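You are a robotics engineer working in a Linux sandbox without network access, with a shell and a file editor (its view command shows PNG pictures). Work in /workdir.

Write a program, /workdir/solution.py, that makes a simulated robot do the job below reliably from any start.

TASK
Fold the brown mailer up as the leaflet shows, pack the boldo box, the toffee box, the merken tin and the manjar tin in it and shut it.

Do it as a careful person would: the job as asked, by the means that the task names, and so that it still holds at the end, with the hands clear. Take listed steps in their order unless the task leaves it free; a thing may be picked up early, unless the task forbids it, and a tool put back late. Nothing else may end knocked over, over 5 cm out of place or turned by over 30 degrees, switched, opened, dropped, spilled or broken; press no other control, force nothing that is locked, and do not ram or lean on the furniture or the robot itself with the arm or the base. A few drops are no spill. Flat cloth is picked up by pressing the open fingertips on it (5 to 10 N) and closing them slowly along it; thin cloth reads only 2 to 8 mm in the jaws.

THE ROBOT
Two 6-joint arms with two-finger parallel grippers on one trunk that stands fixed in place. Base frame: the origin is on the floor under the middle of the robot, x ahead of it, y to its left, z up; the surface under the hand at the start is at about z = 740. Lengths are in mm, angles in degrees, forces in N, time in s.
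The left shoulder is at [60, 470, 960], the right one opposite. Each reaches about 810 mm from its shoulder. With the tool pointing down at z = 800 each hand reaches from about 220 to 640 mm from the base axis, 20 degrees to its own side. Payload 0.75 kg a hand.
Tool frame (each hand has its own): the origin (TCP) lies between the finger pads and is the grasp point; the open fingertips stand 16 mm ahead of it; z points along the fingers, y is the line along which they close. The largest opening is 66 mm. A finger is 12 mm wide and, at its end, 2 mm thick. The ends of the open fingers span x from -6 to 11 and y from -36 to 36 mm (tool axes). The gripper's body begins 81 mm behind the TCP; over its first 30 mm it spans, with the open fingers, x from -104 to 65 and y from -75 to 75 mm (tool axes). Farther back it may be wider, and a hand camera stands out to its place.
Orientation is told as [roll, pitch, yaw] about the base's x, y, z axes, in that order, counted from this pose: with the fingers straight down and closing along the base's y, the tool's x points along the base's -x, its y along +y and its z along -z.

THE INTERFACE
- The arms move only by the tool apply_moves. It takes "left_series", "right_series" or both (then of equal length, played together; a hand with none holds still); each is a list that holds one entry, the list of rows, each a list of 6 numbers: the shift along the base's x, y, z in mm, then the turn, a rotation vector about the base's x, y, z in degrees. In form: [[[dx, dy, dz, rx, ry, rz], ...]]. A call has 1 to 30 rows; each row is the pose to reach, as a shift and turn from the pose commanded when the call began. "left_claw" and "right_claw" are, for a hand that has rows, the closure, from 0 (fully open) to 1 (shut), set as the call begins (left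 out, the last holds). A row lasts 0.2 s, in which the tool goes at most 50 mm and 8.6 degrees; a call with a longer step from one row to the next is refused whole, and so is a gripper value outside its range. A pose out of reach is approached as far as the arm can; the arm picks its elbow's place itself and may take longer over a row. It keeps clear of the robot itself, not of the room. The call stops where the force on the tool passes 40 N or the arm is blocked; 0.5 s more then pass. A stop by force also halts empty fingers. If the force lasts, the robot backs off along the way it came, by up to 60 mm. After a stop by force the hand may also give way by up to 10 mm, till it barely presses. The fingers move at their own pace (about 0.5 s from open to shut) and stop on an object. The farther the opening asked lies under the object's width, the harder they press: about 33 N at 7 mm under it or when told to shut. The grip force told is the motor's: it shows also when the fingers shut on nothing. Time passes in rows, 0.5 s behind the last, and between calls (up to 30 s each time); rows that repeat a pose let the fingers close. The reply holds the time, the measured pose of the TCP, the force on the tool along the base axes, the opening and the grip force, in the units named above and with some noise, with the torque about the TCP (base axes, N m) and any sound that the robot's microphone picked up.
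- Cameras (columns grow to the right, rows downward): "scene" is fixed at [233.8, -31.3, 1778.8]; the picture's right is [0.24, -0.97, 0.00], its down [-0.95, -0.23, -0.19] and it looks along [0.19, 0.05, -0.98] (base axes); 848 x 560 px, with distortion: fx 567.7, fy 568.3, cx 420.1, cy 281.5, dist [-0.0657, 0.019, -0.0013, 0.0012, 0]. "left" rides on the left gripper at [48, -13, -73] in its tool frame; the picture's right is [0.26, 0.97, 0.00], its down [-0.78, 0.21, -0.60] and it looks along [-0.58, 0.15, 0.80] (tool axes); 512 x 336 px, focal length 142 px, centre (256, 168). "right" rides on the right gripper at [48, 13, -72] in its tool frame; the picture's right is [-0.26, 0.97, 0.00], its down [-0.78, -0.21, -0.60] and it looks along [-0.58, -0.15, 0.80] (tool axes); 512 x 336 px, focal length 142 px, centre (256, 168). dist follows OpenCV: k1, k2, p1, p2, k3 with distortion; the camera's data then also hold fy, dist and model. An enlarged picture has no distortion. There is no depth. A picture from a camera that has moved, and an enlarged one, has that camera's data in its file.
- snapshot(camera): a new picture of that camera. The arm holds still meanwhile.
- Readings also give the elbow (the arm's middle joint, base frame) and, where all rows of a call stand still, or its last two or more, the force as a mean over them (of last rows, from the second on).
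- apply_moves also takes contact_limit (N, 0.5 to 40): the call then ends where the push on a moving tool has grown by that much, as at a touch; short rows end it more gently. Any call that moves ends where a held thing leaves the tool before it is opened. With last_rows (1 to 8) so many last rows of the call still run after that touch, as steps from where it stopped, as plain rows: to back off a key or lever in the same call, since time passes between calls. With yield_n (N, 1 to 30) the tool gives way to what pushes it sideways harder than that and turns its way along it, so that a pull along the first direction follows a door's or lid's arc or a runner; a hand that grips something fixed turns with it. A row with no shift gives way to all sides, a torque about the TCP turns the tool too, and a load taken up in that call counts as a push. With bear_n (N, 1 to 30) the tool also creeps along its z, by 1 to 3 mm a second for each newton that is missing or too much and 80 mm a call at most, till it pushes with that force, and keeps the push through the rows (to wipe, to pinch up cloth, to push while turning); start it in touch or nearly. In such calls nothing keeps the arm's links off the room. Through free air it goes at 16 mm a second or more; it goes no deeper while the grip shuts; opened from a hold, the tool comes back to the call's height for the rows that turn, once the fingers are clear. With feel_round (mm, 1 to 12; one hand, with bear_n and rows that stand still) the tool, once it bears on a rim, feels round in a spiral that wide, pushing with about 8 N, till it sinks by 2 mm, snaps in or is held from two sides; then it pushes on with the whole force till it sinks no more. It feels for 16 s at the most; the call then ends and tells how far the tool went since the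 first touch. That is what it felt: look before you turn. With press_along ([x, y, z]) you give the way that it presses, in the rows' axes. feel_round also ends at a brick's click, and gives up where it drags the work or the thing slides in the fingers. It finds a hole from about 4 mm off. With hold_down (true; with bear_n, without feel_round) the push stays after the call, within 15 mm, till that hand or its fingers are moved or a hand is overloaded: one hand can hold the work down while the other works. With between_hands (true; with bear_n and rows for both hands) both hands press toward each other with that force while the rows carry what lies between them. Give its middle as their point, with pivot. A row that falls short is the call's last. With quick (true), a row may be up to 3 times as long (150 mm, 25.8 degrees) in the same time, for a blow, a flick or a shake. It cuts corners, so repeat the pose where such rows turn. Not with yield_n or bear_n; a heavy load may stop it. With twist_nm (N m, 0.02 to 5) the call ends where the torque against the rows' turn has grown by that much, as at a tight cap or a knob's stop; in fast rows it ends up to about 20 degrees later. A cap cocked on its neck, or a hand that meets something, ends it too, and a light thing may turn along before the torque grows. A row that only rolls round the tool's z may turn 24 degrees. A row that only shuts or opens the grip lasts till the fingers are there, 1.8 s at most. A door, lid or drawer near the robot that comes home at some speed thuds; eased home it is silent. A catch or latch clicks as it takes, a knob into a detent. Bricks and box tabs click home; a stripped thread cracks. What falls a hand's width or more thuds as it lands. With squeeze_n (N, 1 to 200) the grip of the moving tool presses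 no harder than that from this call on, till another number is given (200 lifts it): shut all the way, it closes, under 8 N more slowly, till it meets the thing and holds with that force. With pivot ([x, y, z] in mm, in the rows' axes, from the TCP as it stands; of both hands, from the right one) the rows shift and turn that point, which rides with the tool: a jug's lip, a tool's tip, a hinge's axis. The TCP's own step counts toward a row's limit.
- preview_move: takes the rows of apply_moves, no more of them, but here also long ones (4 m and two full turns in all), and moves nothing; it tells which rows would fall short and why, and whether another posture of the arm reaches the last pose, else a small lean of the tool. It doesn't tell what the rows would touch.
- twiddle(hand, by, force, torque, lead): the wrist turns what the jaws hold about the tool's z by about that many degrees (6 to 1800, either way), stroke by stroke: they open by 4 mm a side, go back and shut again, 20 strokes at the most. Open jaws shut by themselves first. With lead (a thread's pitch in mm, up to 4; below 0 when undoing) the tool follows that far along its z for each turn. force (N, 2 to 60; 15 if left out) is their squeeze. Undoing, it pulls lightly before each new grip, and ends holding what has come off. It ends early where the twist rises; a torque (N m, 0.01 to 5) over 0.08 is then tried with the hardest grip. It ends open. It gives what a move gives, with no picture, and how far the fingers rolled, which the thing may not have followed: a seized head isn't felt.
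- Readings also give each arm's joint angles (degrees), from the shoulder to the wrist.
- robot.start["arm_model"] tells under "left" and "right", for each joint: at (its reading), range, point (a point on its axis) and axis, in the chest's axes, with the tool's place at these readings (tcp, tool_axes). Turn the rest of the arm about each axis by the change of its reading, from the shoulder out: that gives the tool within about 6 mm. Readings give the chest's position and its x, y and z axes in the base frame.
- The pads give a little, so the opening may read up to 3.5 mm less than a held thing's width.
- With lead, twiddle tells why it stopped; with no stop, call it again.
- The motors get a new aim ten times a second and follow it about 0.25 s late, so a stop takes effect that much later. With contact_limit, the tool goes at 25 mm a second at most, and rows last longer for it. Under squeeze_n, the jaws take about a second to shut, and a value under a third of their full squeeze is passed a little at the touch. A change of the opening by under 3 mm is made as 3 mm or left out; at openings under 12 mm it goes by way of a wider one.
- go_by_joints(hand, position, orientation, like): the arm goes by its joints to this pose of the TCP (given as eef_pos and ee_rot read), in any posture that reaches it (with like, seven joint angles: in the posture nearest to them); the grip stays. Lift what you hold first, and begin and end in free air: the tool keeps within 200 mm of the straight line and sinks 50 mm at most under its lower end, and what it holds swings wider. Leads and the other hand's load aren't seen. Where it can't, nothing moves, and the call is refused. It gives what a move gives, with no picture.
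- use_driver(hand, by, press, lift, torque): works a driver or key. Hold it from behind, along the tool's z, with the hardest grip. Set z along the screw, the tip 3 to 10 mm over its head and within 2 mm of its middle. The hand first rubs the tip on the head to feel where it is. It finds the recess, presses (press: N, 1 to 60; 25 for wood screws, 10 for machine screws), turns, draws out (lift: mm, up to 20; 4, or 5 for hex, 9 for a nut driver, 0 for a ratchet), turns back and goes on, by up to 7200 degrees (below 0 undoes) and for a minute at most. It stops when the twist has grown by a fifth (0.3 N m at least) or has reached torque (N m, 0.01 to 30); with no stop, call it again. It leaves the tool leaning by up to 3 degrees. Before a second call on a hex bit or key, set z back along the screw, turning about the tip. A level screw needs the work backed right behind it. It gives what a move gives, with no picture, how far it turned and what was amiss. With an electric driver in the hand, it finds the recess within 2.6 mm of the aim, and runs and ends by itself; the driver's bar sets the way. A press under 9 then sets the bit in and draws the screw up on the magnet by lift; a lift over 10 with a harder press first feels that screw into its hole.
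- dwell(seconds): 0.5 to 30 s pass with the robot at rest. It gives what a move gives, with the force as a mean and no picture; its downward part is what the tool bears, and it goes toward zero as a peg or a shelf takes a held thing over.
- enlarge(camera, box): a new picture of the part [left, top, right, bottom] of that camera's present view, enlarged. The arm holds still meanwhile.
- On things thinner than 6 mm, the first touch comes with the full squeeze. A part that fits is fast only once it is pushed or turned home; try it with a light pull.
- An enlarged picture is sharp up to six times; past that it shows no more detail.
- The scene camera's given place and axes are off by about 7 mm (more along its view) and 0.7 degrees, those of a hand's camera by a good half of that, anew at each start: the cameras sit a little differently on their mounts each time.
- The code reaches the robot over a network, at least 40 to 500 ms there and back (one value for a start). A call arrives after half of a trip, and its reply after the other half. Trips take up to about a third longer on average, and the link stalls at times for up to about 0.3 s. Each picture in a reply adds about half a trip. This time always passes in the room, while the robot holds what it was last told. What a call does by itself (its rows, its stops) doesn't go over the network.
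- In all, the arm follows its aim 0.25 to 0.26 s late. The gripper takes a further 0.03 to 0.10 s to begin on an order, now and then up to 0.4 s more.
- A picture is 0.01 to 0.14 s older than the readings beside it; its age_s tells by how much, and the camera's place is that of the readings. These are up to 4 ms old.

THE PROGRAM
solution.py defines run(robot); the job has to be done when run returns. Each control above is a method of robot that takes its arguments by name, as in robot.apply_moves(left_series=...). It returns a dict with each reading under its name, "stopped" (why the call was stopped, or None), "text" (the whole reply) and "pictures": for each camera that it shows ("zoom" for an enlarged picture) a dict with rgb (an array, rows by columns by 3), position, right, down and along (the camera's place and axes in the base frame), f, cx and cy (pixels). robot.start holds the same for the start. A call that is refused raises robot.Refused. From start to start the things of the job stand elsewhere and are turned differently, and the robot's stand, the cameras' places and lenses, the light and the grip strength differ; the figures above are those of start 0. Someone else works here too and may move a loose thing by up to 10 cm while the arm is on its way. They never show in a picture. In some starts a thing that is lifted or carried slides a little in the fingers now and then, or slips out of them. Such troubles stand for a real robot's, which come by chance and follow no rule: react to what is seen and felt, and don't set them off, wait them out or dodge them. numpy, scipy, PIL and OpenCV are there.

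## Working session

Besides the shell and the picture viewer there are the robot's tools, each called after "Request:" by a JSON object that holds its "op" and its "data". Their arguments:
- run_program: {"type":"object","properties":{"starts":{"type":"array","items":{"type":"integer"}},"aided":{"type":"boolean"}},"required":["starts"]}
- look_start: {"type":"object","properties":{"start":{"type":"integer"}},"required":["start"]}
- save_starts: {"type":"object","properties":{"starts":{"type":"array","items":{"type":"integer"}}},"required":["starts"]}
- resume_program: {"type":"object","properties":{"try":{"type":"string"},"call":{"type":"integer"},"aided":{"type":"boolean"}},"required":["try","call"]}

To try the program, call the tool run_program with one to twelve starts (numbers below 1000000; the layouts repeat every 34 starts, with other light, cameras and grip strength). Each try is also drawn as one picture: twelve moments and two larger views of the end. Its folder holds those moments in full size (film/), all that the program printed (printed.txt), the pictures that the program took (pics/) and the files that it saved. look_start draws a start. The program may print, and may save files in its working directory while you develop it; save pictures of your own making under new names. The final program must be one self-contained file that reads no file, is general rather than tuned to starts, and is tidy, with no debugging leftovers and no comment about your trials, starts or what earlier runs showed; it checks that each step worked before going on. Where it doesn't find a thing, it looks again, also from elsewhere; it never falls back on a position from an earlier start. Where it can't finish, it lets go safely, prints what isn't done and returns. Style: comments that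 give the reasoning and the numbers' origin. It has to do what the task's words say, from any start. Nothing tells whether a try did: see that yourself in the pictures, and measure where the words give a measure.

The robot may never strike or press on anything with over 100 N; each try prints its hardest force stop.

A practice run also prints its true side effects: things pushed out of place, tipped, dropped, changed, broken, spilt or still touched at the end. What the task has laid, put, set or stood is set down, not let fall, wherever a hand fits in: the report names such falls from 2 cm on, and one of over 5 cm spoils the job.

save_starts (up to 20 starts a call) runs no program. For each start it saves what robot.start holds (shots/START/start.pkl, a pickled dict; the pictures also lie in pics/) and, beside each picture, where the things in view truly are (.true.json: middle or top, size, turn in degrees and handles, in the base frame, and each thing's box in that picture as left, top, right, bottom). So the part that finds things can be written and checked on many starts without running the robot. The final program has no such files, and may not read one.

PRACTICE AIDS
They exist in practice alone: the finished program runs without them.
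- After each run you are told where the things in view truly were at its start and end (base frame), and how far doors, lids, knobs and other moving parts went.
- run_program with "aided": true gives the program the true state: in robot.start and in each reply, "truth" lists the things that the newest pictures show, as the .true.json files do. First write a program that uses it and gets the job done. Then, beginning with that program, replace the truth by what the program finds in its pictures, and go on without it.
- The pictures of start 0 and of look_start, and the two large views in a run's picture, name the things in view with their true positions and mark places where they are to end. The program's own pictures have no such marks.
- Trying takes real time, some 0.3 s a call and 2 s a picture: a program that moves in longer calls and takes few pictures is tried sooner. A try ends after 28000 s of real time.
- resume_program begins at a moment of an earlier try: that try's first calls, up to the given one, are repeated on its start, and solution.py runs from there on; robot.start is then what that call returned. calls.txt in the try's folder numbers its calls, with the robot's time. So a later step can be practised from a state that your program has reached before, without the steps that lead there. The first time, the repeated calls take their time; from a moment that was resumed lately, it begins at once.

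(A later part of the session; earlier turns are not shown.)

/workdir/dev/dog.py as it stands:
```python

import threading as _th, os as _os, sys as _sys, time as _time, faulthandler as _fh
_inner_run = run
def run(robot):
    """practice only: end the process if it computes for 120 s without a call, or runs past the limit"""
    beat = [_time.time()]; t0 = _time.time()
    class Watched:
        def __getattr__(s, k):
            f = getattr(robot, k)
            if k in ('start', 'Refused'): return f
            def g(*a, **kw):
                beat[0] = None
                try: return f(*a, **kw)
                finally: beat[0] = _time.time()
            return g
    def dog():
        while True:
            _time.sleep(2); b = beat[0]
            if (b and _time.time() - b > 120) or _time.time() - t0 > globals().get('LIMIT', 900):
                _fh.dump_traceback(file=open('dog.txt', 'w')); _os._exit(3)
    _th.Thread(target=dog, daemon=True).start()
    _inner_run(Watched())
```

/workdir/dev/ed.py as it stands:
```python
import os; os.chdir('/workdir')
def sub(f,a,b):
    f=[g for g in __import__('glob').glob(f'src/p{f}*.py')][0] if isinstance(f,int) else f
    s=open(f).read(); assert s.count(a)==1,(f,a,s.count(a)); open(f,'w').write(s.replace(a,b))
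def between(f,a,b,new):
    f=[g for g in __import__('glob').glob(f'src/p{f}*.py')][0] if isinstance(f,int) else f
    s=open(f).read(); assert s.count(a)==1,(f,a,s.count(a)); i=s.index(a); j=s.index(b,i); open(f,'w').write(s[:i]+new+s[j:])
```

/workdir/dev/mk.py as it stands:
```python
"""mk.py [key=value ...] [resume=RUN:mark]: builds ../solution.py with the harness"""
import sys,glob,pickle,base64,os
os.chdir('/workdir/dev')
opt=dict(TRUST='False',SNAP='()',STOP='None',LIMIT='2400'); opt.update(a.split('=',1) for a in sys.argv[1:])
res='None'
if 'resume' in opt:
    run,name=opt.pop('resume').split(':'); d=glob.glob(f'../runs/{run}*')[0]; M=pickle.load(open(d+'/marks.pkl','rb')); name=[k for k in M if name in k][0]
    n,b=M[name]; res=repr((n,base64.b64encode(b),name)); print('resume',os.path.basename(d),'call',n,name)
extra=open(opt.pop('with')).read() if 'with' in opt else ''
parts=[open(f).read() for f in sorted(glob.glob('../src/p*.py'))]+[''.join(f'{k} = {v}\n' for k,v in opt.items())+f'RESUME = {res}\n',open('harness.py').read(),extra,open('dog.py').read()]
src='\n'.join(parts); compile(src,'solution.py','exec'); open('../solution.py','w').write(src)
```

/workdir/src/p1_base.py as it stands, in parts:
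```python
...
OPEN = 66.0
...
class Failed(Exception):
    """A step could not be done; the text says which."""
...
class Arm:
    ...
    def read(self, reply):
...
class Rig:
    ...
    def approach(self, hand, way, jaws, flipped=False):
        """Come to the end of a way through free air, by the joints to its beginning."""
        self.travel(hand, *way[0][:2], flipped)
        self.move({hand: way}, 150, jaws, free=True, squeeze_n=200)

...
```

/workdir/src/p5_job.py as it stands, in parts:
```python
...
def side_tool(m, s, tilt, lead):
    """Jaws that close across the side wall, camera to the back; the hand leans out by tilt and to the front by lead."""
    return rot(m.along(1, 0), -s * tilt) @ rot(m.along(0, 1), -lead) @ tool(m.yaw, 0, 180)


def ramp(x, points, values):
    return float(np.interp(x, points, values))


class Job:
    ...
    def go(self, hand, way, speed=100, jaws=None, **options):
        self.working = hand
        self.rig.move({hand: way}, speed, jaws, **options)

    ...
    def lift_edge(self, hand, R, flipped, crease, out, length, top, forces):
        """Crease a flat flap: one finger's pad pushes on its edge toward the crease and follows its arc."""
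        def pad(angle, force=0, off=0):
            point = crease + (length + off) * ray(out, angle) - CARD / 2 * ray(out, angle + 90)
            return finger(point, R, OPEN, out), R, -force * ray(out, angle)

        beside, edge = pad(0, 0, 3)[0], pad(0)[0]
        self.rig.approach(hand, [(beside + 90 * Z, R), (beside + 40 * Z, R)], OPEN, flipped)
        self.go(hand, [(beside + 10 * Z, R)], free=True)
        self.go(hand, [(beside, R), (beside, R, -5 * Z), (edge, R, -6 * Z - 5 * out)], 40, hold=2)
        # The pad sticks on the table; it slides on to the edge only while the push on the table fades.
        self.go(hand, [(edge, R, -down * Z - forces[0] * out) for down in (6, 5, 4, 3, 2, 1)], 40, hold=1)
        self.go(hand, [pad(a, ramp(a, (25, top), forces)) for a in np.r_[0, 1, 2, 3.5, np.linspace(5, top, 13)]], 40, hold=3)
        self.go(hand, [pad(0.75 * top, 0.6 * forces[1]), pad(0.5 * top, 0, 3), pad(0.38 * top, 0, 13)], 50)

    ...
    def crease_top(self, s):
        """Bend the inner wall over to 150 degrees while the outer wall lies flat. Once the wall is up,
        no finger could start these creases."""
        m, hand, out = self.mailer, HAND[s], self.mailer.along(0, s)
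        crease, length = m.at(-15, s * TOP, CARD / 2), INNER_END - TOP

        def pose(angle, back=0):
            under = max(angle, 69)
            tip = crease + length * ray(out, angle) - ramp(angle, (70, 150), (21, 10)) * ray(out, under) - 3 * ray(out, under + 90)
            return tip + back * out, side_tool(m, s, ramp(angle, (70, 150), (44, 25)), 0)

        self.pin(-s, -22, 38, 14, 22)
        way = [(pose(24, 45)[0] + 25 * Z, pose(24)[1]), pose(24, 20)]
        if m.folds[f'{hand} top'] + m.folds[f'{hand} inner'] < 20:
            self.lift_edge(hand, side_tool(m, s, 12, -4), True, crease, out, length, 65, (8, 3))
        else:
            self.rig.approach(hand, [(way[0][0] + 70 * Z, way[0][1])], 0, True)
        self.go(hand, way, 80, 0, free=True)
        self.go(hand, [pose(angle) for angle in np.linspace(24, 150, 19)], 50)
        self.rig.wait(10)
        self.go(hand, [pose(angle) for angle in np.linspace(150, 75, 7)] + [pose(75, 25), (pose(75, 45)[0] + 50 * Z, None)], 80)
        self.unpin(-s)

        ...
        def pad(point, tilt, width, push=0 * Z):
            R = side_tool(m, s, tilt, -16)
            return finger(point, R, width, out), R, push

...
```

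```bash
cd /workdir/dev && cat > /tmp/e.py <<'E'
exec(open('/workdir/dev/ed.py').read())
between(5,"        beside, edge = pad(0, 0, 3)[0], pad(0)[0]\n","        self.go(hand, [pad(0.75 * top",
'''        arm, edge = self.rig.arm[hand], pad(0)[0]
        self.rig.approach(hand, [(edge + 90 * Z, R), (edge + 40 * Z, R)], OPEN, flipped)
        for gap in (4.5, 8, 6):
            beside = edge + gap * out
            self.go(hand, [(beside + 10 * Z, R)], free=True)
            self.go(hand, [(beside, R), (beside, R, -5 * Z), (edge, R, -6 * Z - 5 * out)], 40, hold=2)
            # The pad sticks on the table; it slides on to the edge only while the push on the table fades.
            self.go(hand, [(edge, R, -down * Z - forces[0] * out) for down in (6, 5, 4, 3, 2, 1)], 40, hold=1)
            self.go(hand, [pad(angle, forces[0]) for angle in (0, 1, 2, 3.5, 5, 10, 15)], 40, hold=2)
            if out @ (arm.aim[0] - arm.tip) < 8:        # else the finger has slid over the card
                break
            self.go(hand, [(arm.tip + 10 * Z, R)])
        else:
            raise Failed('the finger slides off the edge')
        self.go(hand, [pad(a, ramp(a, (25, top), forces)) for a in np.linspace(20, top, 10)], 40, hold=3)
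''')
sub(5,"side_tool(m, s, 12, -4), True","side_tool(m, s, 19, 0), True")
E
python3 /tmp/e.py && python3 mk.py LIMIT=3000 SNAP="('shut',)" && timeout 500 python3 dry.py 33
```

```text
The mailer is folded, packed and shut.
33 {'swing': 273, 'snapshot': 38, 'enlarge': 84, 'move': 310, 'dwell': 17} rows 1893
   raise_wall/tilt_wall:1299 l {'base': -3, 'rail/table': 4}
   raise_wall/tilt_wall:1303 l {'base': -3, 'rail/table': 4}
   end_wall/raise_wall:1331 l {'base': -3, 'rail/table': -2}
   end_wall/raise_wall:1323 l {'base': 0}
   end_wall/raise_wall:1324 l {'base': -1}
   push_ear/sweep:1342 r {'base': -7}
   push_ear/sweep:1343 r {'base': -11}
   push_ear/sweep:1344 r {'base': -4}
   bend_tuck:1532 l {'base': -7}
```

```bash
cd /workdir/dev && python3 mk.py LIMIT=4000 TRUST=True SNAP="('shut',)" && cp -r ../src ../tmp/src_093
```

```text
(no output)
```

Request:
{"op": "run_program", "data": {"starts": [2,3,4,6,7,9,10,11,12,13,15,16], "aided": true}}

```text
start 2: the program ran to its end; ended at 1314 s after 606 calls; force stops 0; side effects: none; picture: runs/093_start2/film.png
truly, at the start (base frame, mm): brown mailer middle [288.0, 151.0, 741.0], turned -107.0 degrees; boldo box middle [510.0, 290.0, 755.0], turned -14.0 degrees; brown mailer inside top [292.0, 150.0, 743.0], turned -107.0 degrees; toffee box middle [547.0, 485.0, 751.0], turned -101.0 degrees; merken tin middle [442.0, -199.0, 755.0], turned 106.0 degrees; manjar tin middle [521.0, -90.0, 755.0], turned -78.0 degrees; brown mailer left inner wall middle [347.0, 340.0, 741.0], turned to 0.0 degrees (shut 90.0, open 0.0); brown mailer left wall top middle [337.0, 309.0, 741.0], turned to 0.0 degrees (shut 90.0, open 0.0); brown mailer left outer wall middle [327.0, 278.0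, 741.0], turned to -0.0 degrees (shut 90.0, open 0.0); brown mailer left back ear middle [406.0, 245.0, 741.0], turned to 0.0 degrees (shut 90.0, open 0.0); brown mailer right inner wall middle [229.0, -38.0, 741.0], turned to 0.0 degrees (shut 90.0, open 0.0); brown mailer right wall top middle [239.0, -8.0, 741.0], turned to 0.0 degrees (shut 90.0, open 0.0); brown mailer right back ear middle [332.0, 6.0, 741.0], turned to 0.0 degrees (shut 90.0, open 0.0); brown mailer right outer wall middle [248.0, 24.0, 741.0], turned to -0.0 degrees (shut 90.0, open 0.0); brown mailer left front ear middle [244.0, 295.0, 741.0], turned to -0.0 degrees (shut 90.0, open 0.0); brown mailer left lid wing middle [485.0, 208.0, 741.0], turned to 0.0 degrees (shut 90.0, open 0.0)
truly, at the end (base frame, mm): brown mailer middle [382.0, 9.0, 741.0], turned -88.0 degrees; boldo box middle [483.0, 373.0, 755.0], turned -14.0 degrees; brown mailer inside top [386.0, 9.0, 743.0], turned -88.0 degrees; toffee box middle [547.0, 485.0, 751.0], turned -101.0 degrees; merken tin middle [536.0, -454.0, 755.0], turned 106.0 degrees; manjar tin middle [476.0, -363.0, 755.0], turned -77.0 degrees; brown mailer left inner wall middle [375.0, 174.0, 811.0], turned to 17.5 degrees (shut 90.0, open 0.0); brown mailer left lid wing middle [469.0, 126.0, 851.0], turned to 0.0 degrees (shut 90.0, open 0.0); brown mailer right lid wing middle [478.0, -101.0, 851.0], turned to 0.0 degrees (shut 90.0, open 0.0); brown mailer left wall top middle [376.0, 159.0, 783.0], turned to 5.3 degrees (shut 90.0, open 0.0); brown mailer left front ear middle [338.0, 111.0, 775.0], turned to 79.7 degrees (shut 90.0, open 0.0); brown mailer left back ear middle [419.0, 113.0, 776.0], turned to 82.1 degrees (shut 90.0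, open 0.0); brown mailer tuck flap middle [497.0, 13.0, 927.0], turned to -0.0 degrees (shut 90.0, open 0.0); brown mailer left outer wall middle [377.0, 134.0, 761.0], turned to 41.1 degrees (shut 90.0, open 0.0); brown mailer right front ear middle [347.0, -97.0, 775.0], turned to 80.0 degrees (shut 90.0, open 0.0); brown mailer right back ear middle [428.0, -93.0, 776.0], turned to 81.3 degrees (shut 90.0, open 0.0)
truly, parts that move: brown mailer left inner wall turns from 90 (shut) to 0 (open) degrees: 0 at the start, 0 to 35.9 on the way, 17.5 at the end; brown mailer left wall top turns from 90 (shut) to 0 (open) degrees: 0 at the start, -0.3 to 15.3 on the way, 5.3 at the end; brown mailer left outer wall turns from 90 (shut) to 0 (open) degrees: -0 at the start, -0.6 to 74.9 on the way, 41.1 at the end; brown mailer left back ear turns from 90 (shut) to 0 (open) degrees: 0 at the start, -0.6 to 137.8 on the way, 82.1 at the end; brown mailer right inner wall turns from 90 (shut) to 0 (open) degrees: 0 at the start, 0 to 0.4 on the way, 0.1 at the end; brown mailer right wall top turns from 90 (shut) to 0 (open) degrees: 0 at the start, -0.3 to 0 on the way, -0.1 at the end; brown mailer right back ear turns from 90 (shut) to 0 (open) degrees: 0 at the start, -1.3 to 137.1 on the way, 81.3 at the end; brown mailer right outer wall turns from 90 (shut) to 0 (open) degrees: -0 at the start, -0 to 2 on the way, 0.7 at the end
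Not done: the left wall, and all after it (folding the left outer did not work in 4 tries).

start 3: the program ran to its end; ended at 1722 s after 780 calls; force stops 0; side effects: none; picture: runs/093_start3/film.png
truly, at the start (base frame, mm): brown mailer middle [301.0, 95.0, 741.0], turned -109.0 degrees; boldo box middle [537.0, 434.0, 755.0], turned 104.0 degrees; brown mailer inside top [304.0, 94.0, 743.0], turned -109.0 degrees; toffee box middle [406.0, 459.0, 751.0], turned 166.0 degrees; merken tin middle [555.0, -187.0, 755.0], turned 100.0 degrees; manjar tin middle [338.0, -149.0, 755.0], turned 102.0 degrees; brown mailer right back ear middle [339.0, -51.0, 741.0], turned to 0.0 degrees (shut 90.0, open 0.0); brown mailer back wall middle [382.0, 66.0, 741.0], turned to -0.0 degrees (shut 90.0, open 0.0); brown mailer right outer wall middle [257.0, -31.0, 741.0], turned to -0.0 degrees (shut 90.0, open 0.0); brown mailer right lid wing middle [425.0, -69.0, 741.0], turned to 0.0 degrees (shut 90.0, open 0.0); brown mailer right wall top middle [246.0, -62.0, 741.0], turned to 0.0 degrees (shut 90.0, open 0.0); brown mailer lid middle [462.0, 38.0, 741.0], turned to -0.0 degrees (shut 90.0, open 0.0); brown mailer right inner wall middle [235.0, -92.0, 741.0], turned to 0.0 degrees (shut 90.0, open 0.0); brown mailer left inner wall middle [366.0, 282.0, 741.0], turned to 0.0 degrees (shut 90.0, open 0.0); brown mailer left wall top middle [356.0, 251.0, 741.0], turned to 0.0 degrees (shut 90.0, open 0.0); brown mailer right front ear middle [179.0, 5.0, 741.0], turned to -0.0 degrees (shut 90.0, open 0.0)
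truly, at the end (base frame, mm): brown mailer middle [396.0, 5.0, 741.0], turned -89.0 degrees; boldo box middle [400.0, 23.0, 758.0], turned 1.0 degrees; manjar tin middle [424.0, -41.0, 758.0], turned 133.0 degrees; brown mailer left wall top middle [394.0, 105.0, 801.0], turned to 83.4 degrees (shut 90.0, open 0.0); brown mailer right wall top middle [397.0, -95.0, 801.0], turned to 81.1 degrees (shut 90.0, open 0.0); brown mailer left lid wing middle [394.0, 97.0, 777.0], turned to 90.4 degrees (shut 90.0, open 0.0); brown mailer left outer wall middle [394.0, 108.0, 771.0], turned to 89.6 degrees (shut 90.0, open 0.0); brown mailer left inner wall middle [394.0, 101.0, 772.0], turned to 95.8 degrees (shut 90.0, open 0.0); brown mailer left front ear middle [362.0, 104.0, 770.0], turned to 89.5 degrees (shut 90.0, open 0.0); brown mailer right lid wing middle [397.0, -87.0, 776.0], turned to 90.2 degrees (shut 90.0, open 0.0); brown mailer right outer wall middle [397.0, -99.0, 771.0], turned to 89.6 degrees (shut 90.0, open 0.0); brown mailer right inner wall middle [397.0, -92.0, 773.0], turned to 98.1 degrees (shut 90.0, open 0.0); brown mailer right front ear middle [365.0, -96.0, 770.0], turned to 89.5 degrees (shut 90.0, open 0.0); brown mailer lid middle [396.0, 5.0, 798.0], turned to 91.1 degrees (shut 90.0, open 0.0); brown mailer front wall middle [339.0, 4.0, 771.0], turned to 89.1 degrees (shut 90.0, open 0.0); brown mailer tuck flap middle [342.0, 4.0, 770.0], turned to 88.4 degrees (shut 90.0, open 0.0)
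truly, parts that move: brown mailer right back ear turns from 90 (shut) to 0 (open) degrees: 0 at the start, -1.2 to 137.8 on the way, 89.5 at the end; brown mailer back wall turns from 90 (shut) to 0 (open) degrees: -0 at the start, -0 to 136.8 on the way, 91.3 at the end; brown mailer right outer wall turns from 90 (shut) to 0 (open) degrees: -0 at the start, -0.1 to 90 on the way, 89.6 at the end; brown mailer right lid wing turns from 90 (shut) to 0 (open) degrees: 0 at the start, 0 to 150.8 on the way, 90.2 at the end; brown mailer right wall top turns from 90 (shut) to 0 (open) degrees: 0 at the start, -0.2 to 116.9 on the way, 81.1 at the end; brown mailer lid turns from 90 (shut) to 0 (open) degrees: -0 at the start, -0.8 to 91.1 on the way, 91.1 at the end; brown mailer right inner wall turns from 90 (shut) to 0 (open) degrees: 0 at the start, -0.2 to 106.2 on the way, 98.1 at the end; brown mailer left inner wall turns from 90 (shut) to 0 (open) degrees: 0 at the start, -1 to 109 on the way, 95.8 at the end
The mailer is folded, packed and shut.

start 4: the program ran to its end; ended at 1624 s after 677 calls; force stops 1, the hardest at 40 N; side effects: none; picture: runs/093_start4/film.png
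truly, at the start (base frame, mm): brown mailer middle [304.0, -147.0, 741.0], turned -118.0 degrees; boldo box middle [534.0, 96.0, 755.0], turned 1.0 degrees; brown mailer inside top [308.0, -149.0, 743.0], turned -118.0 degrees; toffee box middle [410.0, 175.0, 751.0], turned 30.0 degrees; merken tin middle [347.0, -405.0, 755.0], turned 161.0 degrees; manjar tin middle [540.0, -354.0, 755.0], turned -169.0 degrees; brown mailer right lid wing middle [403.0, -327.0, 741.0], turned to 0.0 degrees (shut 90.0, open 0.0); brown mailer right back ear middle [321.0, -297.0, 741.0], turned to 0.0 degrees (shut 90.0, open 0.0); brown mailer lid middle [455.0, -226.0, 741.0], turned to -0.0 degrees (shut 90.0, open 0.0); brown mailer back wall middle [381.0, -187.0, 741.0], turned to -0.0 degrees (shut 90.0, open 0.0); brown mailer left front ear middle [287.0, 3.0, 741.0], turned to -0.0 degrees (shut 90.0, open 0.0); brown mailer right outer wall middle [242.0, -264.0, 741.0], turned to -0.0 degrees (shut 90.0, open 0.0); brown mailer tuck flap middle [527.0, -264.0, 741.0], turned to -0.0 degrees (shut 90.0, open 0.0); brown mailer left outer wall middle [366.0, -29.0, 741.0], turned to -0.0 degrees (shut 90.0, open 0.0); brown mailer right wall top middle [227.0, -293.0, 741.0], turned to 0.0 degrees (shut 90.0, open 0.0); brown mailer left wall top middle [381.0, 0.0, 741.0], turned to 0.0 degrees (shut 90.0, open 0.0)
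truly, at the end (base frame, mm): brown mailer middle [398.0, 6.0, 741.0], turned -90.0 degrees; boldo box middle [574.0, 402.0, 755.0], turned 1.0 degrees; brown mailer inside top [402.0, 6.0, 743.0], turned -90.0 degrees; toffee box middle [478.0, 370.0, 751.0], turned 36.0 degrees; merken tin middle [454.0, -397.0, 755.0], turned 161.0 degrees; brown mailer left lid wing middle [455.0, 119.0, 856.0], turned to 0.3 degrees (shut 90.0, open 0.0); brown mailer right lid wing middle [455.0, -108.0, 856.0], turned to 0.0 degrees (shut 90.0, open 0.0); brown mailer left wall top middle [398.0, 106.0, 801.0], turned to 89.8 degrees (shut 90.0, open 0.0); brown mailer tuck flap middle [456.0, 6.0, 936.0], turned to -0.0 degrees (shut 90.0, open 0.0); brown mailer right wall top middle [398.0, -95.0, 801.0], turned to 87.0 degrees (shut 90.0, open 0.0); brown mailer left outer wall middle [398.0, 109.0, 771.0], turned to 89.6 degrees (shut 90.0, open 0.0); brown mailer left front ear middle [366.0, 106.0, 770.0], turned to 89.5 degrees (shut 90.0, open 0.0); brown mailer left inner wall middle [398.0, 103.0, 772.0], turned to 90.7 degrees (shut 90.0, open 0.0); brown mailer right outer wall middle [398.0, -98.0, 771.0], turned to 89.5 degrees (shut 90.0, open 0.0); brown mailer left back ear middle [430.0, 106.0, 770.0], turned to 89.5 degrees (shut 90.0, open 0.0); brown mailer right front ear middle [366.0, -95.0, 770.0], turned to 89.5 degrees (shut 90.0, open 0.0)
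truly, parts that move: brown mailer right lid wing turns from 90 (shut) to 0 (open) degrees: 0 at the start, 0 to 0.1 on the way, 0 at the end; brown mailer right back ear turns from 90 (shut) to 0 (open) degrees: 0 at the start, -1.2 to 139.5 on the way, 89.5 at the end; brown mailer lid turns from 90 (shut) to 0 (open) degrees: -0 at the start, -0.7 to 0.5 on the way, -0.3 at the end; brown mailer back wall turns from 90 (shut) to 0 (open) degrees: -0 at the start, -0 to 137.3 on the way, 89.6 at the end; brown mailer left front ear turns from 90 (shut) to 0 (open) degrees: -0 at the start, -0.3 to 135 on the way, 89.5 at the end; brown mailer right outer wall turns from 90 (shut) to 0 (open) degrees: -0 at the start, -0.1 to 89.9 on the way, 89.5 at the end; brown mailer tuck flap turns from 90 (shut) to 0 (open) degrees: -0 at the start, -0 to -0 on the way, -0 at the end; brown mailer left outer wall turns from 90 (shut) to 0 (open) degrees: -0 at the start, -0.8 to 90.5 on the way, 89.6 at the end
latching the right wall: the move was stopped: stopped in row 2 (right hand): the force on the tool passed its limit at 40 N (the readings are from after the stop); the commanded pose is now the measured one; looking again
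Not done: the right wall, and all after it (latching the right wall did not work in 4 tries).

start 6: the program ran to its end; ended at 1252 s after 601 calls; force stops 0; side effects: none; picture: runs/093_start6/film.png
truly, at the start (base frame, mm): brown mailer middle [270.0, 22.0, 741.0], turned -77.0 degrees; boldo box middle [429.0, 362.0, 755.0], turned -2.0 degrees; brown mailer inside top [274.0, 23.0, 743.0], turned -77.0 degrees; toffee box middle [470.0, 234.0, 751.0], turned 134.0 degrees; merken tin middle [499.0, -197.0, 755.0], turned 103.0 degrees; manjar tin middle [456.0, -286.0, 755.0], turned 149.0 degrees; brown mailer left back ear middle [324.0, 163.0, 741.0], turned to 0.0 degrees (shut 90.0, open 0.0); brown mailer left outer wall middle [240.0, 151.0, 741.0], turned to -0.0 degrees (shut 90.0, open 0.0); brown mailer left wall top middle [232.0, 183.0, 741.0], turned to 0.0 degrees (shut 90.0, open 0.0); brown mailer left lid wing middle [411.0, 171.0, 741.0], turned to 0.0 degrees (shut 90.0, open 0.0); brown mailer back wall middle [354.0, 41.0, 741.0], turned to -0.0 degrees (shut 90.0, open 0.0); brown mailer left inner wall middle [225.0, 215.0, 741.0], turned to 0.0 degrees (shut 90.0, open 0.0); brown mailer lid middle [436.0, 60.0, 741.0], turned to -0.0 degrees (shut 90.0, open 0.0); brown mailer left front ear middle [159.0, 124.0, 741.0], turned to -0.0 degrees (shut 90.0, open 0.0); brown mailer right outer wall middle [300.0, -108.0, 741.0], turned to -0.0 degrees (shut 90.0, open 0.0); brown mailer right wall top middle [307.0, -140.0, 741.0], turned to 0.0 degrees (shut 90.0, open 0.0)
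truly, at the end (base frame, mm): brown mailer middle [392.0, -6.0, 741.0], turned -91.0 degrees; boldo box middle [440.0, 365.0, 755.0], turned -2.0 degrees; brown mailer inside top [396.0, -7.0, 743.0], turned -91.0 degrees; toffee box middle [500.0, 424.0, 751.0], turned 139.0 degrees; merken tin middle [547.0, -461.0, 755.0], turned 102.0 degrees; manjar tin middle [485.0, -371.0, 755.0], turned 149.0 degrees; brown mailer right lid wing middle [476.0, -122.0, 852.0], turned to 0.0 degrees (shut 90.0, open 0.0); brown mailer left inner wall middle [395.0, 162.0, 810.0], turned to 10.9 degrees (shut 90.0, open 0.0); brown mailer left lid wing middle [481.0, 105.0, 852.0], turned to 0.0 degrees (shut 90.0, open 0.0); brown mailer left wall top middle [395.0, 144.0, 783.0], turned to 5.2 degrees (shut 90.0, open 0.0); brown mailer right front ear middle [351.0, -110.0, 775.0], turned to 79.5 degrees (shut 90.0, open 0.0); brown mailer tuck flap middle [500.0, -9.0, 929.0], turned to -0.0 degrees (shut 90.0, open 0.0); brown mailer right back ear middle [430.0, -110.0, 775.0], turned to 82.4 degrees (shut 90.0, open 0.0); brown mailer left front ear middle [355.0, 98.0, 775.0], turned to 80.8 degrees (shut 90.0, open 0.0); brown mailer left outer wall middle [395.0, 119.0, 761.0], turned to 41.1 degrees (shut 90.0, open 0.0); brown mailer left back ear middle [434.0, 96.0, 775.0], turned to 81.8 degrees (shut 90.0, open 0.0)
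truly, parts that move: brown mailer left back ear turns from 90 (shut) to 0 (open) degrees: 0 at the start, -1.1 to 137.1 on the way, 81.8 at the end; brown mailer left outer wall turns from 90 (shut) to 0 (open) degrees: -0 at the start, -0.5 to 74.5 on the way, 41.1 at the end; brown mailer left wall top turns from 90 (shut) to 0 (open) degrees: 0 at the start, -0.3 to 13.9 on the way, 5.2 at the end; brown mailer left lid wing turns from 90 (shut) to 0 (open) degrees: 0 at the start, 0 to 0.1 on the way, 0 at the end; brown mailer back wall turns from 90 (shut) to 0 (open) degrees: -0 at the start, -0.1 to 137.1 on the way, 74.7 at the end; brown mailer left inner wall turns from 90 (shut) to 0 (open) degrees: 0 at the start, 0 to 12.9 on the way, 10.9 at the end; brown mailer lid turns from 90 (shut) to 0 (open) degrees: -0 at the start, -0 to 0.6 on the way, -0 at the end; brown mailer left front ear turns from 90 (shut) to 0 (open) degrees: -0 at the start, -0.2 to 135.7 on the way, 80.8 at the end
putting the toffee box aside: the move was stopped: stopped in row 6 (left hand): the held thing left the tool; the commanded pose is now the measured one; looking again
Not done: the left wall, and all after it (folding the left inner wall did not work in 4 tries).

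start 7: the program ran to its end; ended at 2008 s after 1134 calls; force stops 0; side effects: none; picture: runs/093_start7/film.png
truly, at the start (base frame, mm): brown mailer middle [309.0, -96.0, 741.0], turned -87.0 degrees; boldo box middle [482.0, 172.0, 755.0], turned -95.0 degrees; brown mailer inside top [313.0, -96.0, 743.0], turned -87.0 degrees; toffee box middle [318.0, 315.0, 751.0], turned -118.0 degrees; merken tin middle [538.0, -390.0, 755.0], turned -109.0 degrees; manjar tin middle [548.0, -212.0, 755.0], turned -35.0 degrees; brown mailer left inner wall middle [299.0, 102.0, 742.0], turned to -0.0 degrees (shut 90.0, open 0.0); brown mailer left wall top middle [301.0, 70.0, 742.0], turned to -0.0 degrees (shut 90.0, open 0.0); brown mailer left outer wall middle [303.0, 37.0, 742.0], turned to -0.0 degrees (shut 90.0, open 0.0); brown mailer right back ear middle [400.0, -216.0, 741.0], turned to 0.0 degrees (shut 90.0, open 0.0); brown mailer left back ear middle [388.0, 33.0, 741.0], turned to 0.0 degrees (shut 90.0, open 0.0); brown mailer right inner wall middle [319.0, -294.0, 741.0], turned to 0.0 degrees (shut 90.0, open 0.0); brown mailer right wall top middle [318.0, -262.0, 741.0], turned to 0.0 degrees (shut 90.0, open 0.0); brown mailer right lid wing middle [486.0, -201.0, 741.0], turned to 0.0 degrees (shut 90.0, open 0.0); brown mailer right outer wall middle [316.0, -229.0, 741.0], turned to 0.0 degrees (shut 90.0, open 0.0); brown mailer left front ear middle [219.0, 24.0, 742.0], turned to -0.0 degrees (shut 90.0, open 0.0)
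truly, at the end (base frame, mm): brown mailer middle [409.0, 3.0, 741.0], turned -90.0 degrees; boldo box middle [410.0, 14.0, 758.0], turned -179.0 degrees; brown mailer inside top [413.0, 3.0, 743.0], turned -90.0 degrees; toffee box middle [407.0, 67.0, 754.0], turned 175.0 degrees; merken tin middle [538.0, -390.0, 755.0], turned -109.0 degrees; manjar tin middle [416.0, -505.0, 755.0], turned -39.0 degrees; brown mailer left lid wing middle [467.0, 117.0, 856.0], turned to 0.0 degrees (shut 90.0, open 0.0); brown mailer right lid wing middle [468.0, -110.0, 856.0], turned to 0.0 degrees (shut 90.0, open 0.0); brown mailer left wall top middle [409.0, 104.0, 801.0], turned to 89.9 degrees (shut 90.0, open 0.0); brown mailer right wall top middle [410.0, -97.0, 801.0], turned to 80.4 degrees (shut 90.0, open 0.0); brown mailer tuck flap middle [469.0, 4.0, 936.0], turned to -0.0 degrees (shut 90.0, open 0.0); brown mailer left outer wall middle [409.0, 107.0, 771.0], turned to 89.5 degrees (shut 90.0, open 0.0); brown mailer left inner wall middle [409.0, 100.0, 772.0], turned to 89.4 degrees (shut 90.0, open 0.0); brown mailer right outer wall middle [410.0, -100.0, 771.0], turned to 89.6 degrees (shut 90.0, open 0.0); brown mailer right front ear middle [379.0, -97.0, 769.0], turned to 89.5 degrees (shut 90.0, open 0.0); brown mailer right inner wall middle [410.0, -93.0, 773.0], turned to 98.8 degrees (shut 90.0, open 0.0)
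truly, parts that move: brown mailer left inner wall turns from 90 (shut) to 0 (open) degrees: -0 at the start, -1.3 to 100.2 on the way, 89.4 at the end; brown mailer left wall top turns from 90 (shut) to 0 (open) degrees: -0 at the start, -0.4 to 137 on the way, 89.9 at the end; brown mailer left outer wall turns from 90 (shut) to 0 (open) degrees: -0 at the start, -0.9 to 90 on the way, 89.5 at the end; brown mailer right back ear turns from 90 (shut) to 0 (open) degrees: 0 at the start, -1.2 to 136.8 on the way, 89.5 at the end; brown mailer left back ear turns from 90 (shut) to 0 (open) degrees: 0 at the start, -1.4 to 136.6 on the way, 89.5 at the end; brown mailer right inner wall turns from 90 (shut) to 0 (open) degrees: 0 at the start, 0 to 108.7 on the way, 98.8 at the end; brown mailer right wall top turns from 90 (shut) to 0 (open) degrees: 0 at the start, -0.3 to 131 on the way, 80.4 at the end; brown mailer right lid wing turns from 90 (shut) to 0 (open) degrees: 0 at the start, 0 to 0.1 on the way, 0 at the end
packing the manjar tin: the manjar tin could not be taken; looking again
packing the manjar tin: the manjar tin could not be taken; looking again
packing the manjar tin: the manjar tin could not be taken; looking again
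packing the manjar tin: the manjar tin could not be taken; looking again
Not done: packing the manjar tin, and all after it (packing the manjar tin did not work in 4 tries).

start 9: the program ran to its end; ended at 1885 s after 786 calls; force stops 0; side effects: none; picture: runs/093_start9/film.png
truly, at the start (base frame, mm): brown mailer middle [271.0, 31.0, 741.0], turned -80.0 degrees; boldo box middle [298.0, 351.0, 755.0], turned 125.0 degrees; brown mailer inside top [274.0, 32.0, 743.0], turned -80.0 degrees; toffee box middle [465.0, 261.0, 751.0], turned -12.0 degrees; merken tin middle [411.0, -192.0, 755.0], turned -80.0 degrees; manjar tin middle [486.0, -163.0, 755.0], turned -6.0 degrees; brown mailer right back ear middle [376.0, -76.0, 741.0], turned to 0.0 degrees (shut 90.0, open 0.0); brown mailer right outer wall middle [294.0, -99.0, 741.0], turned to -0.0 degrees (shut 90.0, open 0.0); brown mailer right wall top middle [300.0, -132.0, 741.0], turned to 0.0 degrees (shut 90.0, open 0.0); brown mailer right inner wall middle [306.0, -164.0, 741.0], turned to 0.0 degrees (shut 90.0, open 0.0); brown mailer right lid wing middle [459.0, -50.0, 741.0], turned to 0.0 degrees (shut 90.0, open 0.0); brown mailer back wall middle [355.0, 47.0, 741.0], turned to -0.0 degrees (shut 90.0, open 0.0); brown mailer left back ear middle [332.0, 169.0, 741.0], turned to 0.0 degrees (shut 90.0, open 0.0); brown mailer right front ear middle [209.0, -107.0, 741.0], turned to -0.0 degrees (shut 90.0, open 0.0); brown mailer left outer wall middle [247.0, 162.0, 741.0], turned to -0.0 degrees (shut 90.0, open 0.0); brown mailer left wall top middle [241.0, 195.0, 741.0], turned to 0.0 degrees (shut 90.0, open 0.0)
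truly, at the end (base frame, mm): brown mailer middle [395.0, -2.0, 741.0], turned -85.0 degrees; boldo box middle [395.0, 17.0, 758.0], turned 5.0 degrees; brown mailer right wall top middle [403.0, -102.0, 801.0], turned to 83.3 degrees (shut 90.0, open 0.0); brown mailer left wall top middle [387.0, 98.0, 801.0], turned to 83.5 degrees (shut 90.0, open 0.0); brown mailer right lid wing middle [403.0, -93.0, 777.0], turned to 92.1 degrees (shut 90.0, open 0.0); brown mailer right outer wall middle [404.0, -105.0, 771.0], turned to 89.6 degrees (shut 90.0, open 0.0); brown mailer right front ear middle [371.0, -105.0, 770.0], turned to 89.5 degrees (shut 90.0, open 0.0); brown mailer left lid wing middle [388.0, 89.0, 777.0], turned to 90.0 degrees (shut 90.0, open 0.0); brown mailer right inner wall middle [403.0, -98.0, 772.0], turned to 96.0 degrees (shut 90.0, open 0.0); brown mailer left outer wall middle [386.0, 101.0, 771.0], turned to 89.6 degrees (shut 90.0, open 0.0); brown mailer left inner wall middle [387.0, 94.0, 772.0], turned to 95.7 degrees (shut 90.0, open 0.0); brown mailer left front ear middle [355.0, 95.0, 770.0], turned to 89.5 degrees (shut 90.0, open 0.0); brown mailer lid middle [395.0, -2.0, 798.0], turned to 91.1 degrees (shut 90.0, open 0.0); brown mailer front wall middle [338.0, -7.0, 771.0], turned to 89.1 degrees (shut 90.0, open 0.0); brown mailer tuck flap middle [341.0, -7.0, 770.0], turned to 88.5 degrees (shut 90.0, open 0.0); brown mailer back wall middle [451.0, 2.0, 771.0], turned to 91.3 degrees (shut 90.0, open 0.0)
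truly, parts that move: brown mailer right back ear turns from 90 (shut) to 0 (open) degrees: 0 at the start, -1.2 to 138.6 on the way, 89.5 at the end; brown mailer right outer wall turns from 90 (shut) to 0 (open) degrees: -0 at the start, -0 to 89.9 on the way, 89.6 at the end; brown mailer right wall top turns from 90 (shut) to 0 (open) degrees: 0 at the start, -0.3 to 136.1 on the way, 83.3 at the end; brown mailer right inner wall turns from 90 (shut) to 0 (open) degrees: 0 at the start, 0 to 108.3 on the way, 96 at the end; brown mailer right lid wing turns from 90 (shut) to 0 (open) degrees: 0 at the start, 0 to 153.9 on the way, 92.1 at the end; brown mailer back wall turns from 90 (shut) to 0 (open) degrees: -0 at the start, -0 to 137 on the way, 91.3 at the end; brown mailer left back ear turns from 90 (shut) to 0 (open) degrees: 0 at the start, -1 to 138.5 on the way, 89.5 at the end; brown mailer right front ear turns from 90 (shut) to 0 (open) degrees: -0 at the start, -1.3 to 133.7 on the way, 89.5 at the end
The mailer is folded, packed and shut.

start 10: the program ran to its end; ended at 1215 s after 558 calls; force stops 0; side effects: none; picture: runs/093_start10/film.png
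truly, at the start (base frame, mm): brown mailer middle [362.0, -86.0, 741.0], turned -60.0 degrees; boldo box middle [335.0, 170.0, 755.0], turned 2.0 degrees; brown mailer inside top [366.0, -84.0, 743.0], turned -60.0 degrees; toffee box middle [419.0, 192.0, 751.0], turned 97.0 degrees; merken tin middle [310.0, -313.0, 755.0], turned -71.0 degrees; manjar tin middle [546.0, -286.0, 755.0], turned 173.0 degrees; brown mailer left back ear middle [374.0, 65.0, 741.0], turned to 0.0 degrees (shut 90.0, open 0.0); brown mailer left outer wall middle [296.0, 30.0, 741.0], turned to -0.0 degrees (shut 90.0, open 0.0); brown mailer left wall top middle [280.0, 59.0, 741.0], turned to 0.0 degrees (shut 90.0, open 0.0); brown mailer left inner wall middle [264.0, 87.0, 741.0], turned to 0.0 degrees (shut 90.0, open 0.0); brown mailer right inner wall middle [461.0, -258.0, 741.0], turned to 0.0 degrees (shut 90.0, open 0.0); brown mailer left lid wing middle [455.0, 98.0, 741.0], turned to 0.0 degrees (shut 90.0, open 0.0); brown mailer back wall middle [437.0, -43.0, 741.0], turned to -0.0 degrees (shut 90.0, open 0.0); brown mailer right wall top middle [445.0, -230.0, 741.0], turned to 0.0 degrees (shut 90.0, open 0.0); brown mailer left front ear middle [227.0, -19.0, 741.0], turned to -0.0 degrees (shut 90.0, open 0.0); brown mailer right outer wall middle [428.0, -201.0, 741.0], turned to -0.0 degrees (shut 90.0, open 0.0)
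truly, at the end (base frame, mm): brown mailer middle [388.0, 5.0, 741.0], turned -89.0 degrees; boldo box middle [543.0, 458.0, 755.0], turned 2.0 degrees; brown mailer inside top [392.0, 5.0, 743.0], turned -89.0 degrees; toffee box middle [481.0, 369.0, 751.0], turned 97.0 degrees; merken tin middle [541.0, -459.0, 755.0], turned -71.0 degrees; manjar tin middle [476.0, -370.0, 755.0], turned 174.0 degrees; brown mailer left inner wall middle [385.0, 172.0, 809.0], turned to 17.0 degrees (shut 90.0, open 0.0); brown mailer left lid wing middle [474.0, 120.0, 852.0], turned to 0.0 degrees (shut 90.0, open 0.0); brown mailer right lid wing middle [478.0, -107.0, 852.0], turned to 0.0 degrees (shut 90.0, open 0.0); brown mailer left wall top middle [385.0, 157.0, 781.0], turned to 5.8 degrees (shut 90.0, open 0.0); brown mailer left front ear middle [347.0, 109.0, 775.0], turned to 78.4 degrees (shut 90.0, open 0.0); brown mailer left back ear middle [427.0, 109.0, 775.0], turned to 81.4 degrees (shut 90.0, open 0.0); brown mailer right front ear middle [350.0, -100.0, 775.0], turned to 79.4 degrees (shut 90.0, open 0.0); brown mailer tuck flap middle [499.0, 7.0, 929.0], turned to -0.0 degrees (shut 90.0, open 0.0); brown mailer left outer wall middle [386.0, 131.0, 760.0], turned to 39.3 degrees (shut 90.0, open 0.0); brown mailer right back ear middle [430.0, -98.0, 775.0], turned to 81.0 degrees (shut 90.0, open 0.0)
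truly, parts that move: brown mailer left back ear turns from 90 (shut) to 0 (open) degrees: 0 at the start, -1.3 to 136.7 on the way, 81.4 at the end; brown mailer left outer wall turns from 90 (shut) to 0 (open) degrees: -0 at the start, -0.6 to 73.3 on the way, 39.3 at the end; brown mailer left wall top turns from 90 (shut) to 0 (open) degrees: 0 at the start, -0.5 to 17.4 on the way, 5.8 at the end; brown mailer left inner wall turns from 90 (shut) to 0 (open) degrees: 0 at the start, 0 to 36.4 on the way, 17 at the end; brown mailer right inner wall turns from 90 (shut) to 0 (open) degrees: 0 at the start, 0 to 0.8 on the way, 0 at the end; brown mailer left lid wing turns from 90 (shut) to 0 (open) degrees: 0 at the start, 0 to 0.1 on the way, 0 at the end; brown mailer back wall turns from 90 (shut) to 0 (open) degrees: -0 at the start, -0 to 137.4 on the way, 73.8 at the end; brown mailer right wall top turns from 90 (shut) to 0 (open) degrees: 0 at the start, -0.6 to 0 on the way, -0.1 at the end
folding the left outer: the left hand cannot reach [368. 183. 792.]; looking again
Not done: the left wall, and all after it (folding the left outer did not work in 4 tries).

start 11: the program ran to its end; ended at 9 s after 6 calls; force stops 0; side effects: none; picture: runs/093_start11/film.png
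truly, at the start (base frame, mm): brown mailer middle [384.0, 99.0, 741.0], turned -67.0 degrees; boldo box middle [527.0, 422.0, 755.0], turned 37.0 degrees; brown mailer inside top [387.0, 101.0, 743.0], turned -67.0 degrees; toffee box middle [656.0, 379.0, 751.0], turned -144.0 degrees; merken tin middle [498.0, -167.0, 755.0], turned 143.0 degrees; manjar tin middle [478.0, -317.0, 755.0], turned 85.0 degrees; brown mailer right front ear middle [354.0, -49.0, 741.0], turned to -0.0 degrees (shut 90.0, open 0.0); brown mailer right wall top middle [448.0, -53.0, 741.0], turned to 0.0 degrees (shut 90.0, open 0.0); brown mailer right outer wall middle [435.0, -23.0, 741.0], turned to -0.0 degrees (shut 90.0, open 0.0); brown mailer right inner wall middle [461.0, -83.0, 741.0], turned to 0.0 degrees (shut 90.0, open 0.0); brown mailer left back ear middle [413.0, 247.0, 741.0], turned to 0.0 degrees (shut 90.0, open 0.0); brown mailer front wall middle [305.0, 66.0, 741.0], turned to 0.0 degrees (shut 90.0, open 0.0); brown mailer left outer wall middle [332.0, 222.0, 741.0], turned to -0.0 degrees (shut 90.0, open 0.0); brown mailer left wall top middle [319.0, 252.0, 741.0], turned to 0.0 degrees (shut 90.0, open 0.0); brown mailer left lid wing middle [497.0, 271.0, 741.0], turned to 0.0 degrees (shut 90.0, open 0.0); brown mailer left inner wall middle [306.0, 282.0, 741.0], turned to 0.0 degrees (shut 90.0, open 0.0)
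truly, at the end (base frame, mm): brown mailer middle [384.0, 99.0, 741.0], turned -67.0 degrees; boldo box middle [527.0, 422.0, 755.0], turned 37.0 degrees; brown mailer inside top [387.0, 101.0, 743.0], turned -67.0 degrees; toffee box middle [656.0, 379.0, 751.0], turned -144.0 degrees; merken tin middle [498.0, -167.0, 755.0], turned 143.0 degrees; manjar tin middle [478.0, -317.0, 755.0], turned 85.0 degrees; sugar tin middle [505.0, -840.0, 772.0], turned -90.0 degrees; sugar lid middle [600.0, -840.0, 754.0], turned -90.0 degrees; mate tray middle [390.0, -930.0, 752.0], turned -90.0 degrees; yerba tin middle [595.0, -925.0, 787.0], turned -90.0 degrees; mate cup middle [505.0, -1015.0, 777.0], turned -90.0 degrees; brown mailer left inner wall middle [306.0, 282.0, 741.0], turned to 0.0 degrees (shut 90.0, open 0.0); brown mailer left lid wing middle [497.0, 271.0, 741.0], turned to 0.0 degrees (shut 90.0, open 0.0); brown mailer left back ear middle [413.0, 247.0, 741.0], turned to 0.0 degrees (shut 90.0, open 0.0); metal straw middle [610.0, -1015.0, 830.0], turned -90.0 degrees; brown mailer left wall top middle [319.0, 252.0, 741.0], turned to 0.0 degrees (shut 90.0, open 0.0)
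truly, parts that move: brown mailer right front ear turns from 90 (shut) to 0 (open) degrees: -0 at the start, -0 to -0 on the way, -0 at the end; brown mailer right wall top turns from 90 (shut) to 0 (open) degrees: 0 at the start, 0 to 0 on the way, 0 at the end; brown mailer right outer wall turns from 90 (shut) to 0 (open) degrees: -0 at the start, -0 to -0 on the way, -0 at the end; brown mailer right inner wall turns from 90 (shut) to 0 (open) degrees: 0 at the start, 0 to 0 on the way, 0 at the end; brown mailer left back ear turns from 90 (shut) to 0 (open) degrees: 0 at the start, 0 to 0 on the way, 0 at the end; brown mailer front wall turns from 90 (shut) to 0 (open) degrees: 0 at the start, 0 to 0 on the way, 0 at the end; brown mailer left outer wall turns from 90 (shut) to 0 (open) degrees: -0 at the start, -0 to -0 on the way, -0 at the end; brown mailer left wall top turns from 90 (shut) to 0 (open) degrees: 0 at the start, 0 to 0 on the way, 0 at the end
Not done: making room, and all after it (the mailer is out of view).

start 12: the program ran to its end; ended at 1212 s after 567 calls; force stops 3, the hardest at 40 N; side effects: none; picture: runs/093_start12/film.png
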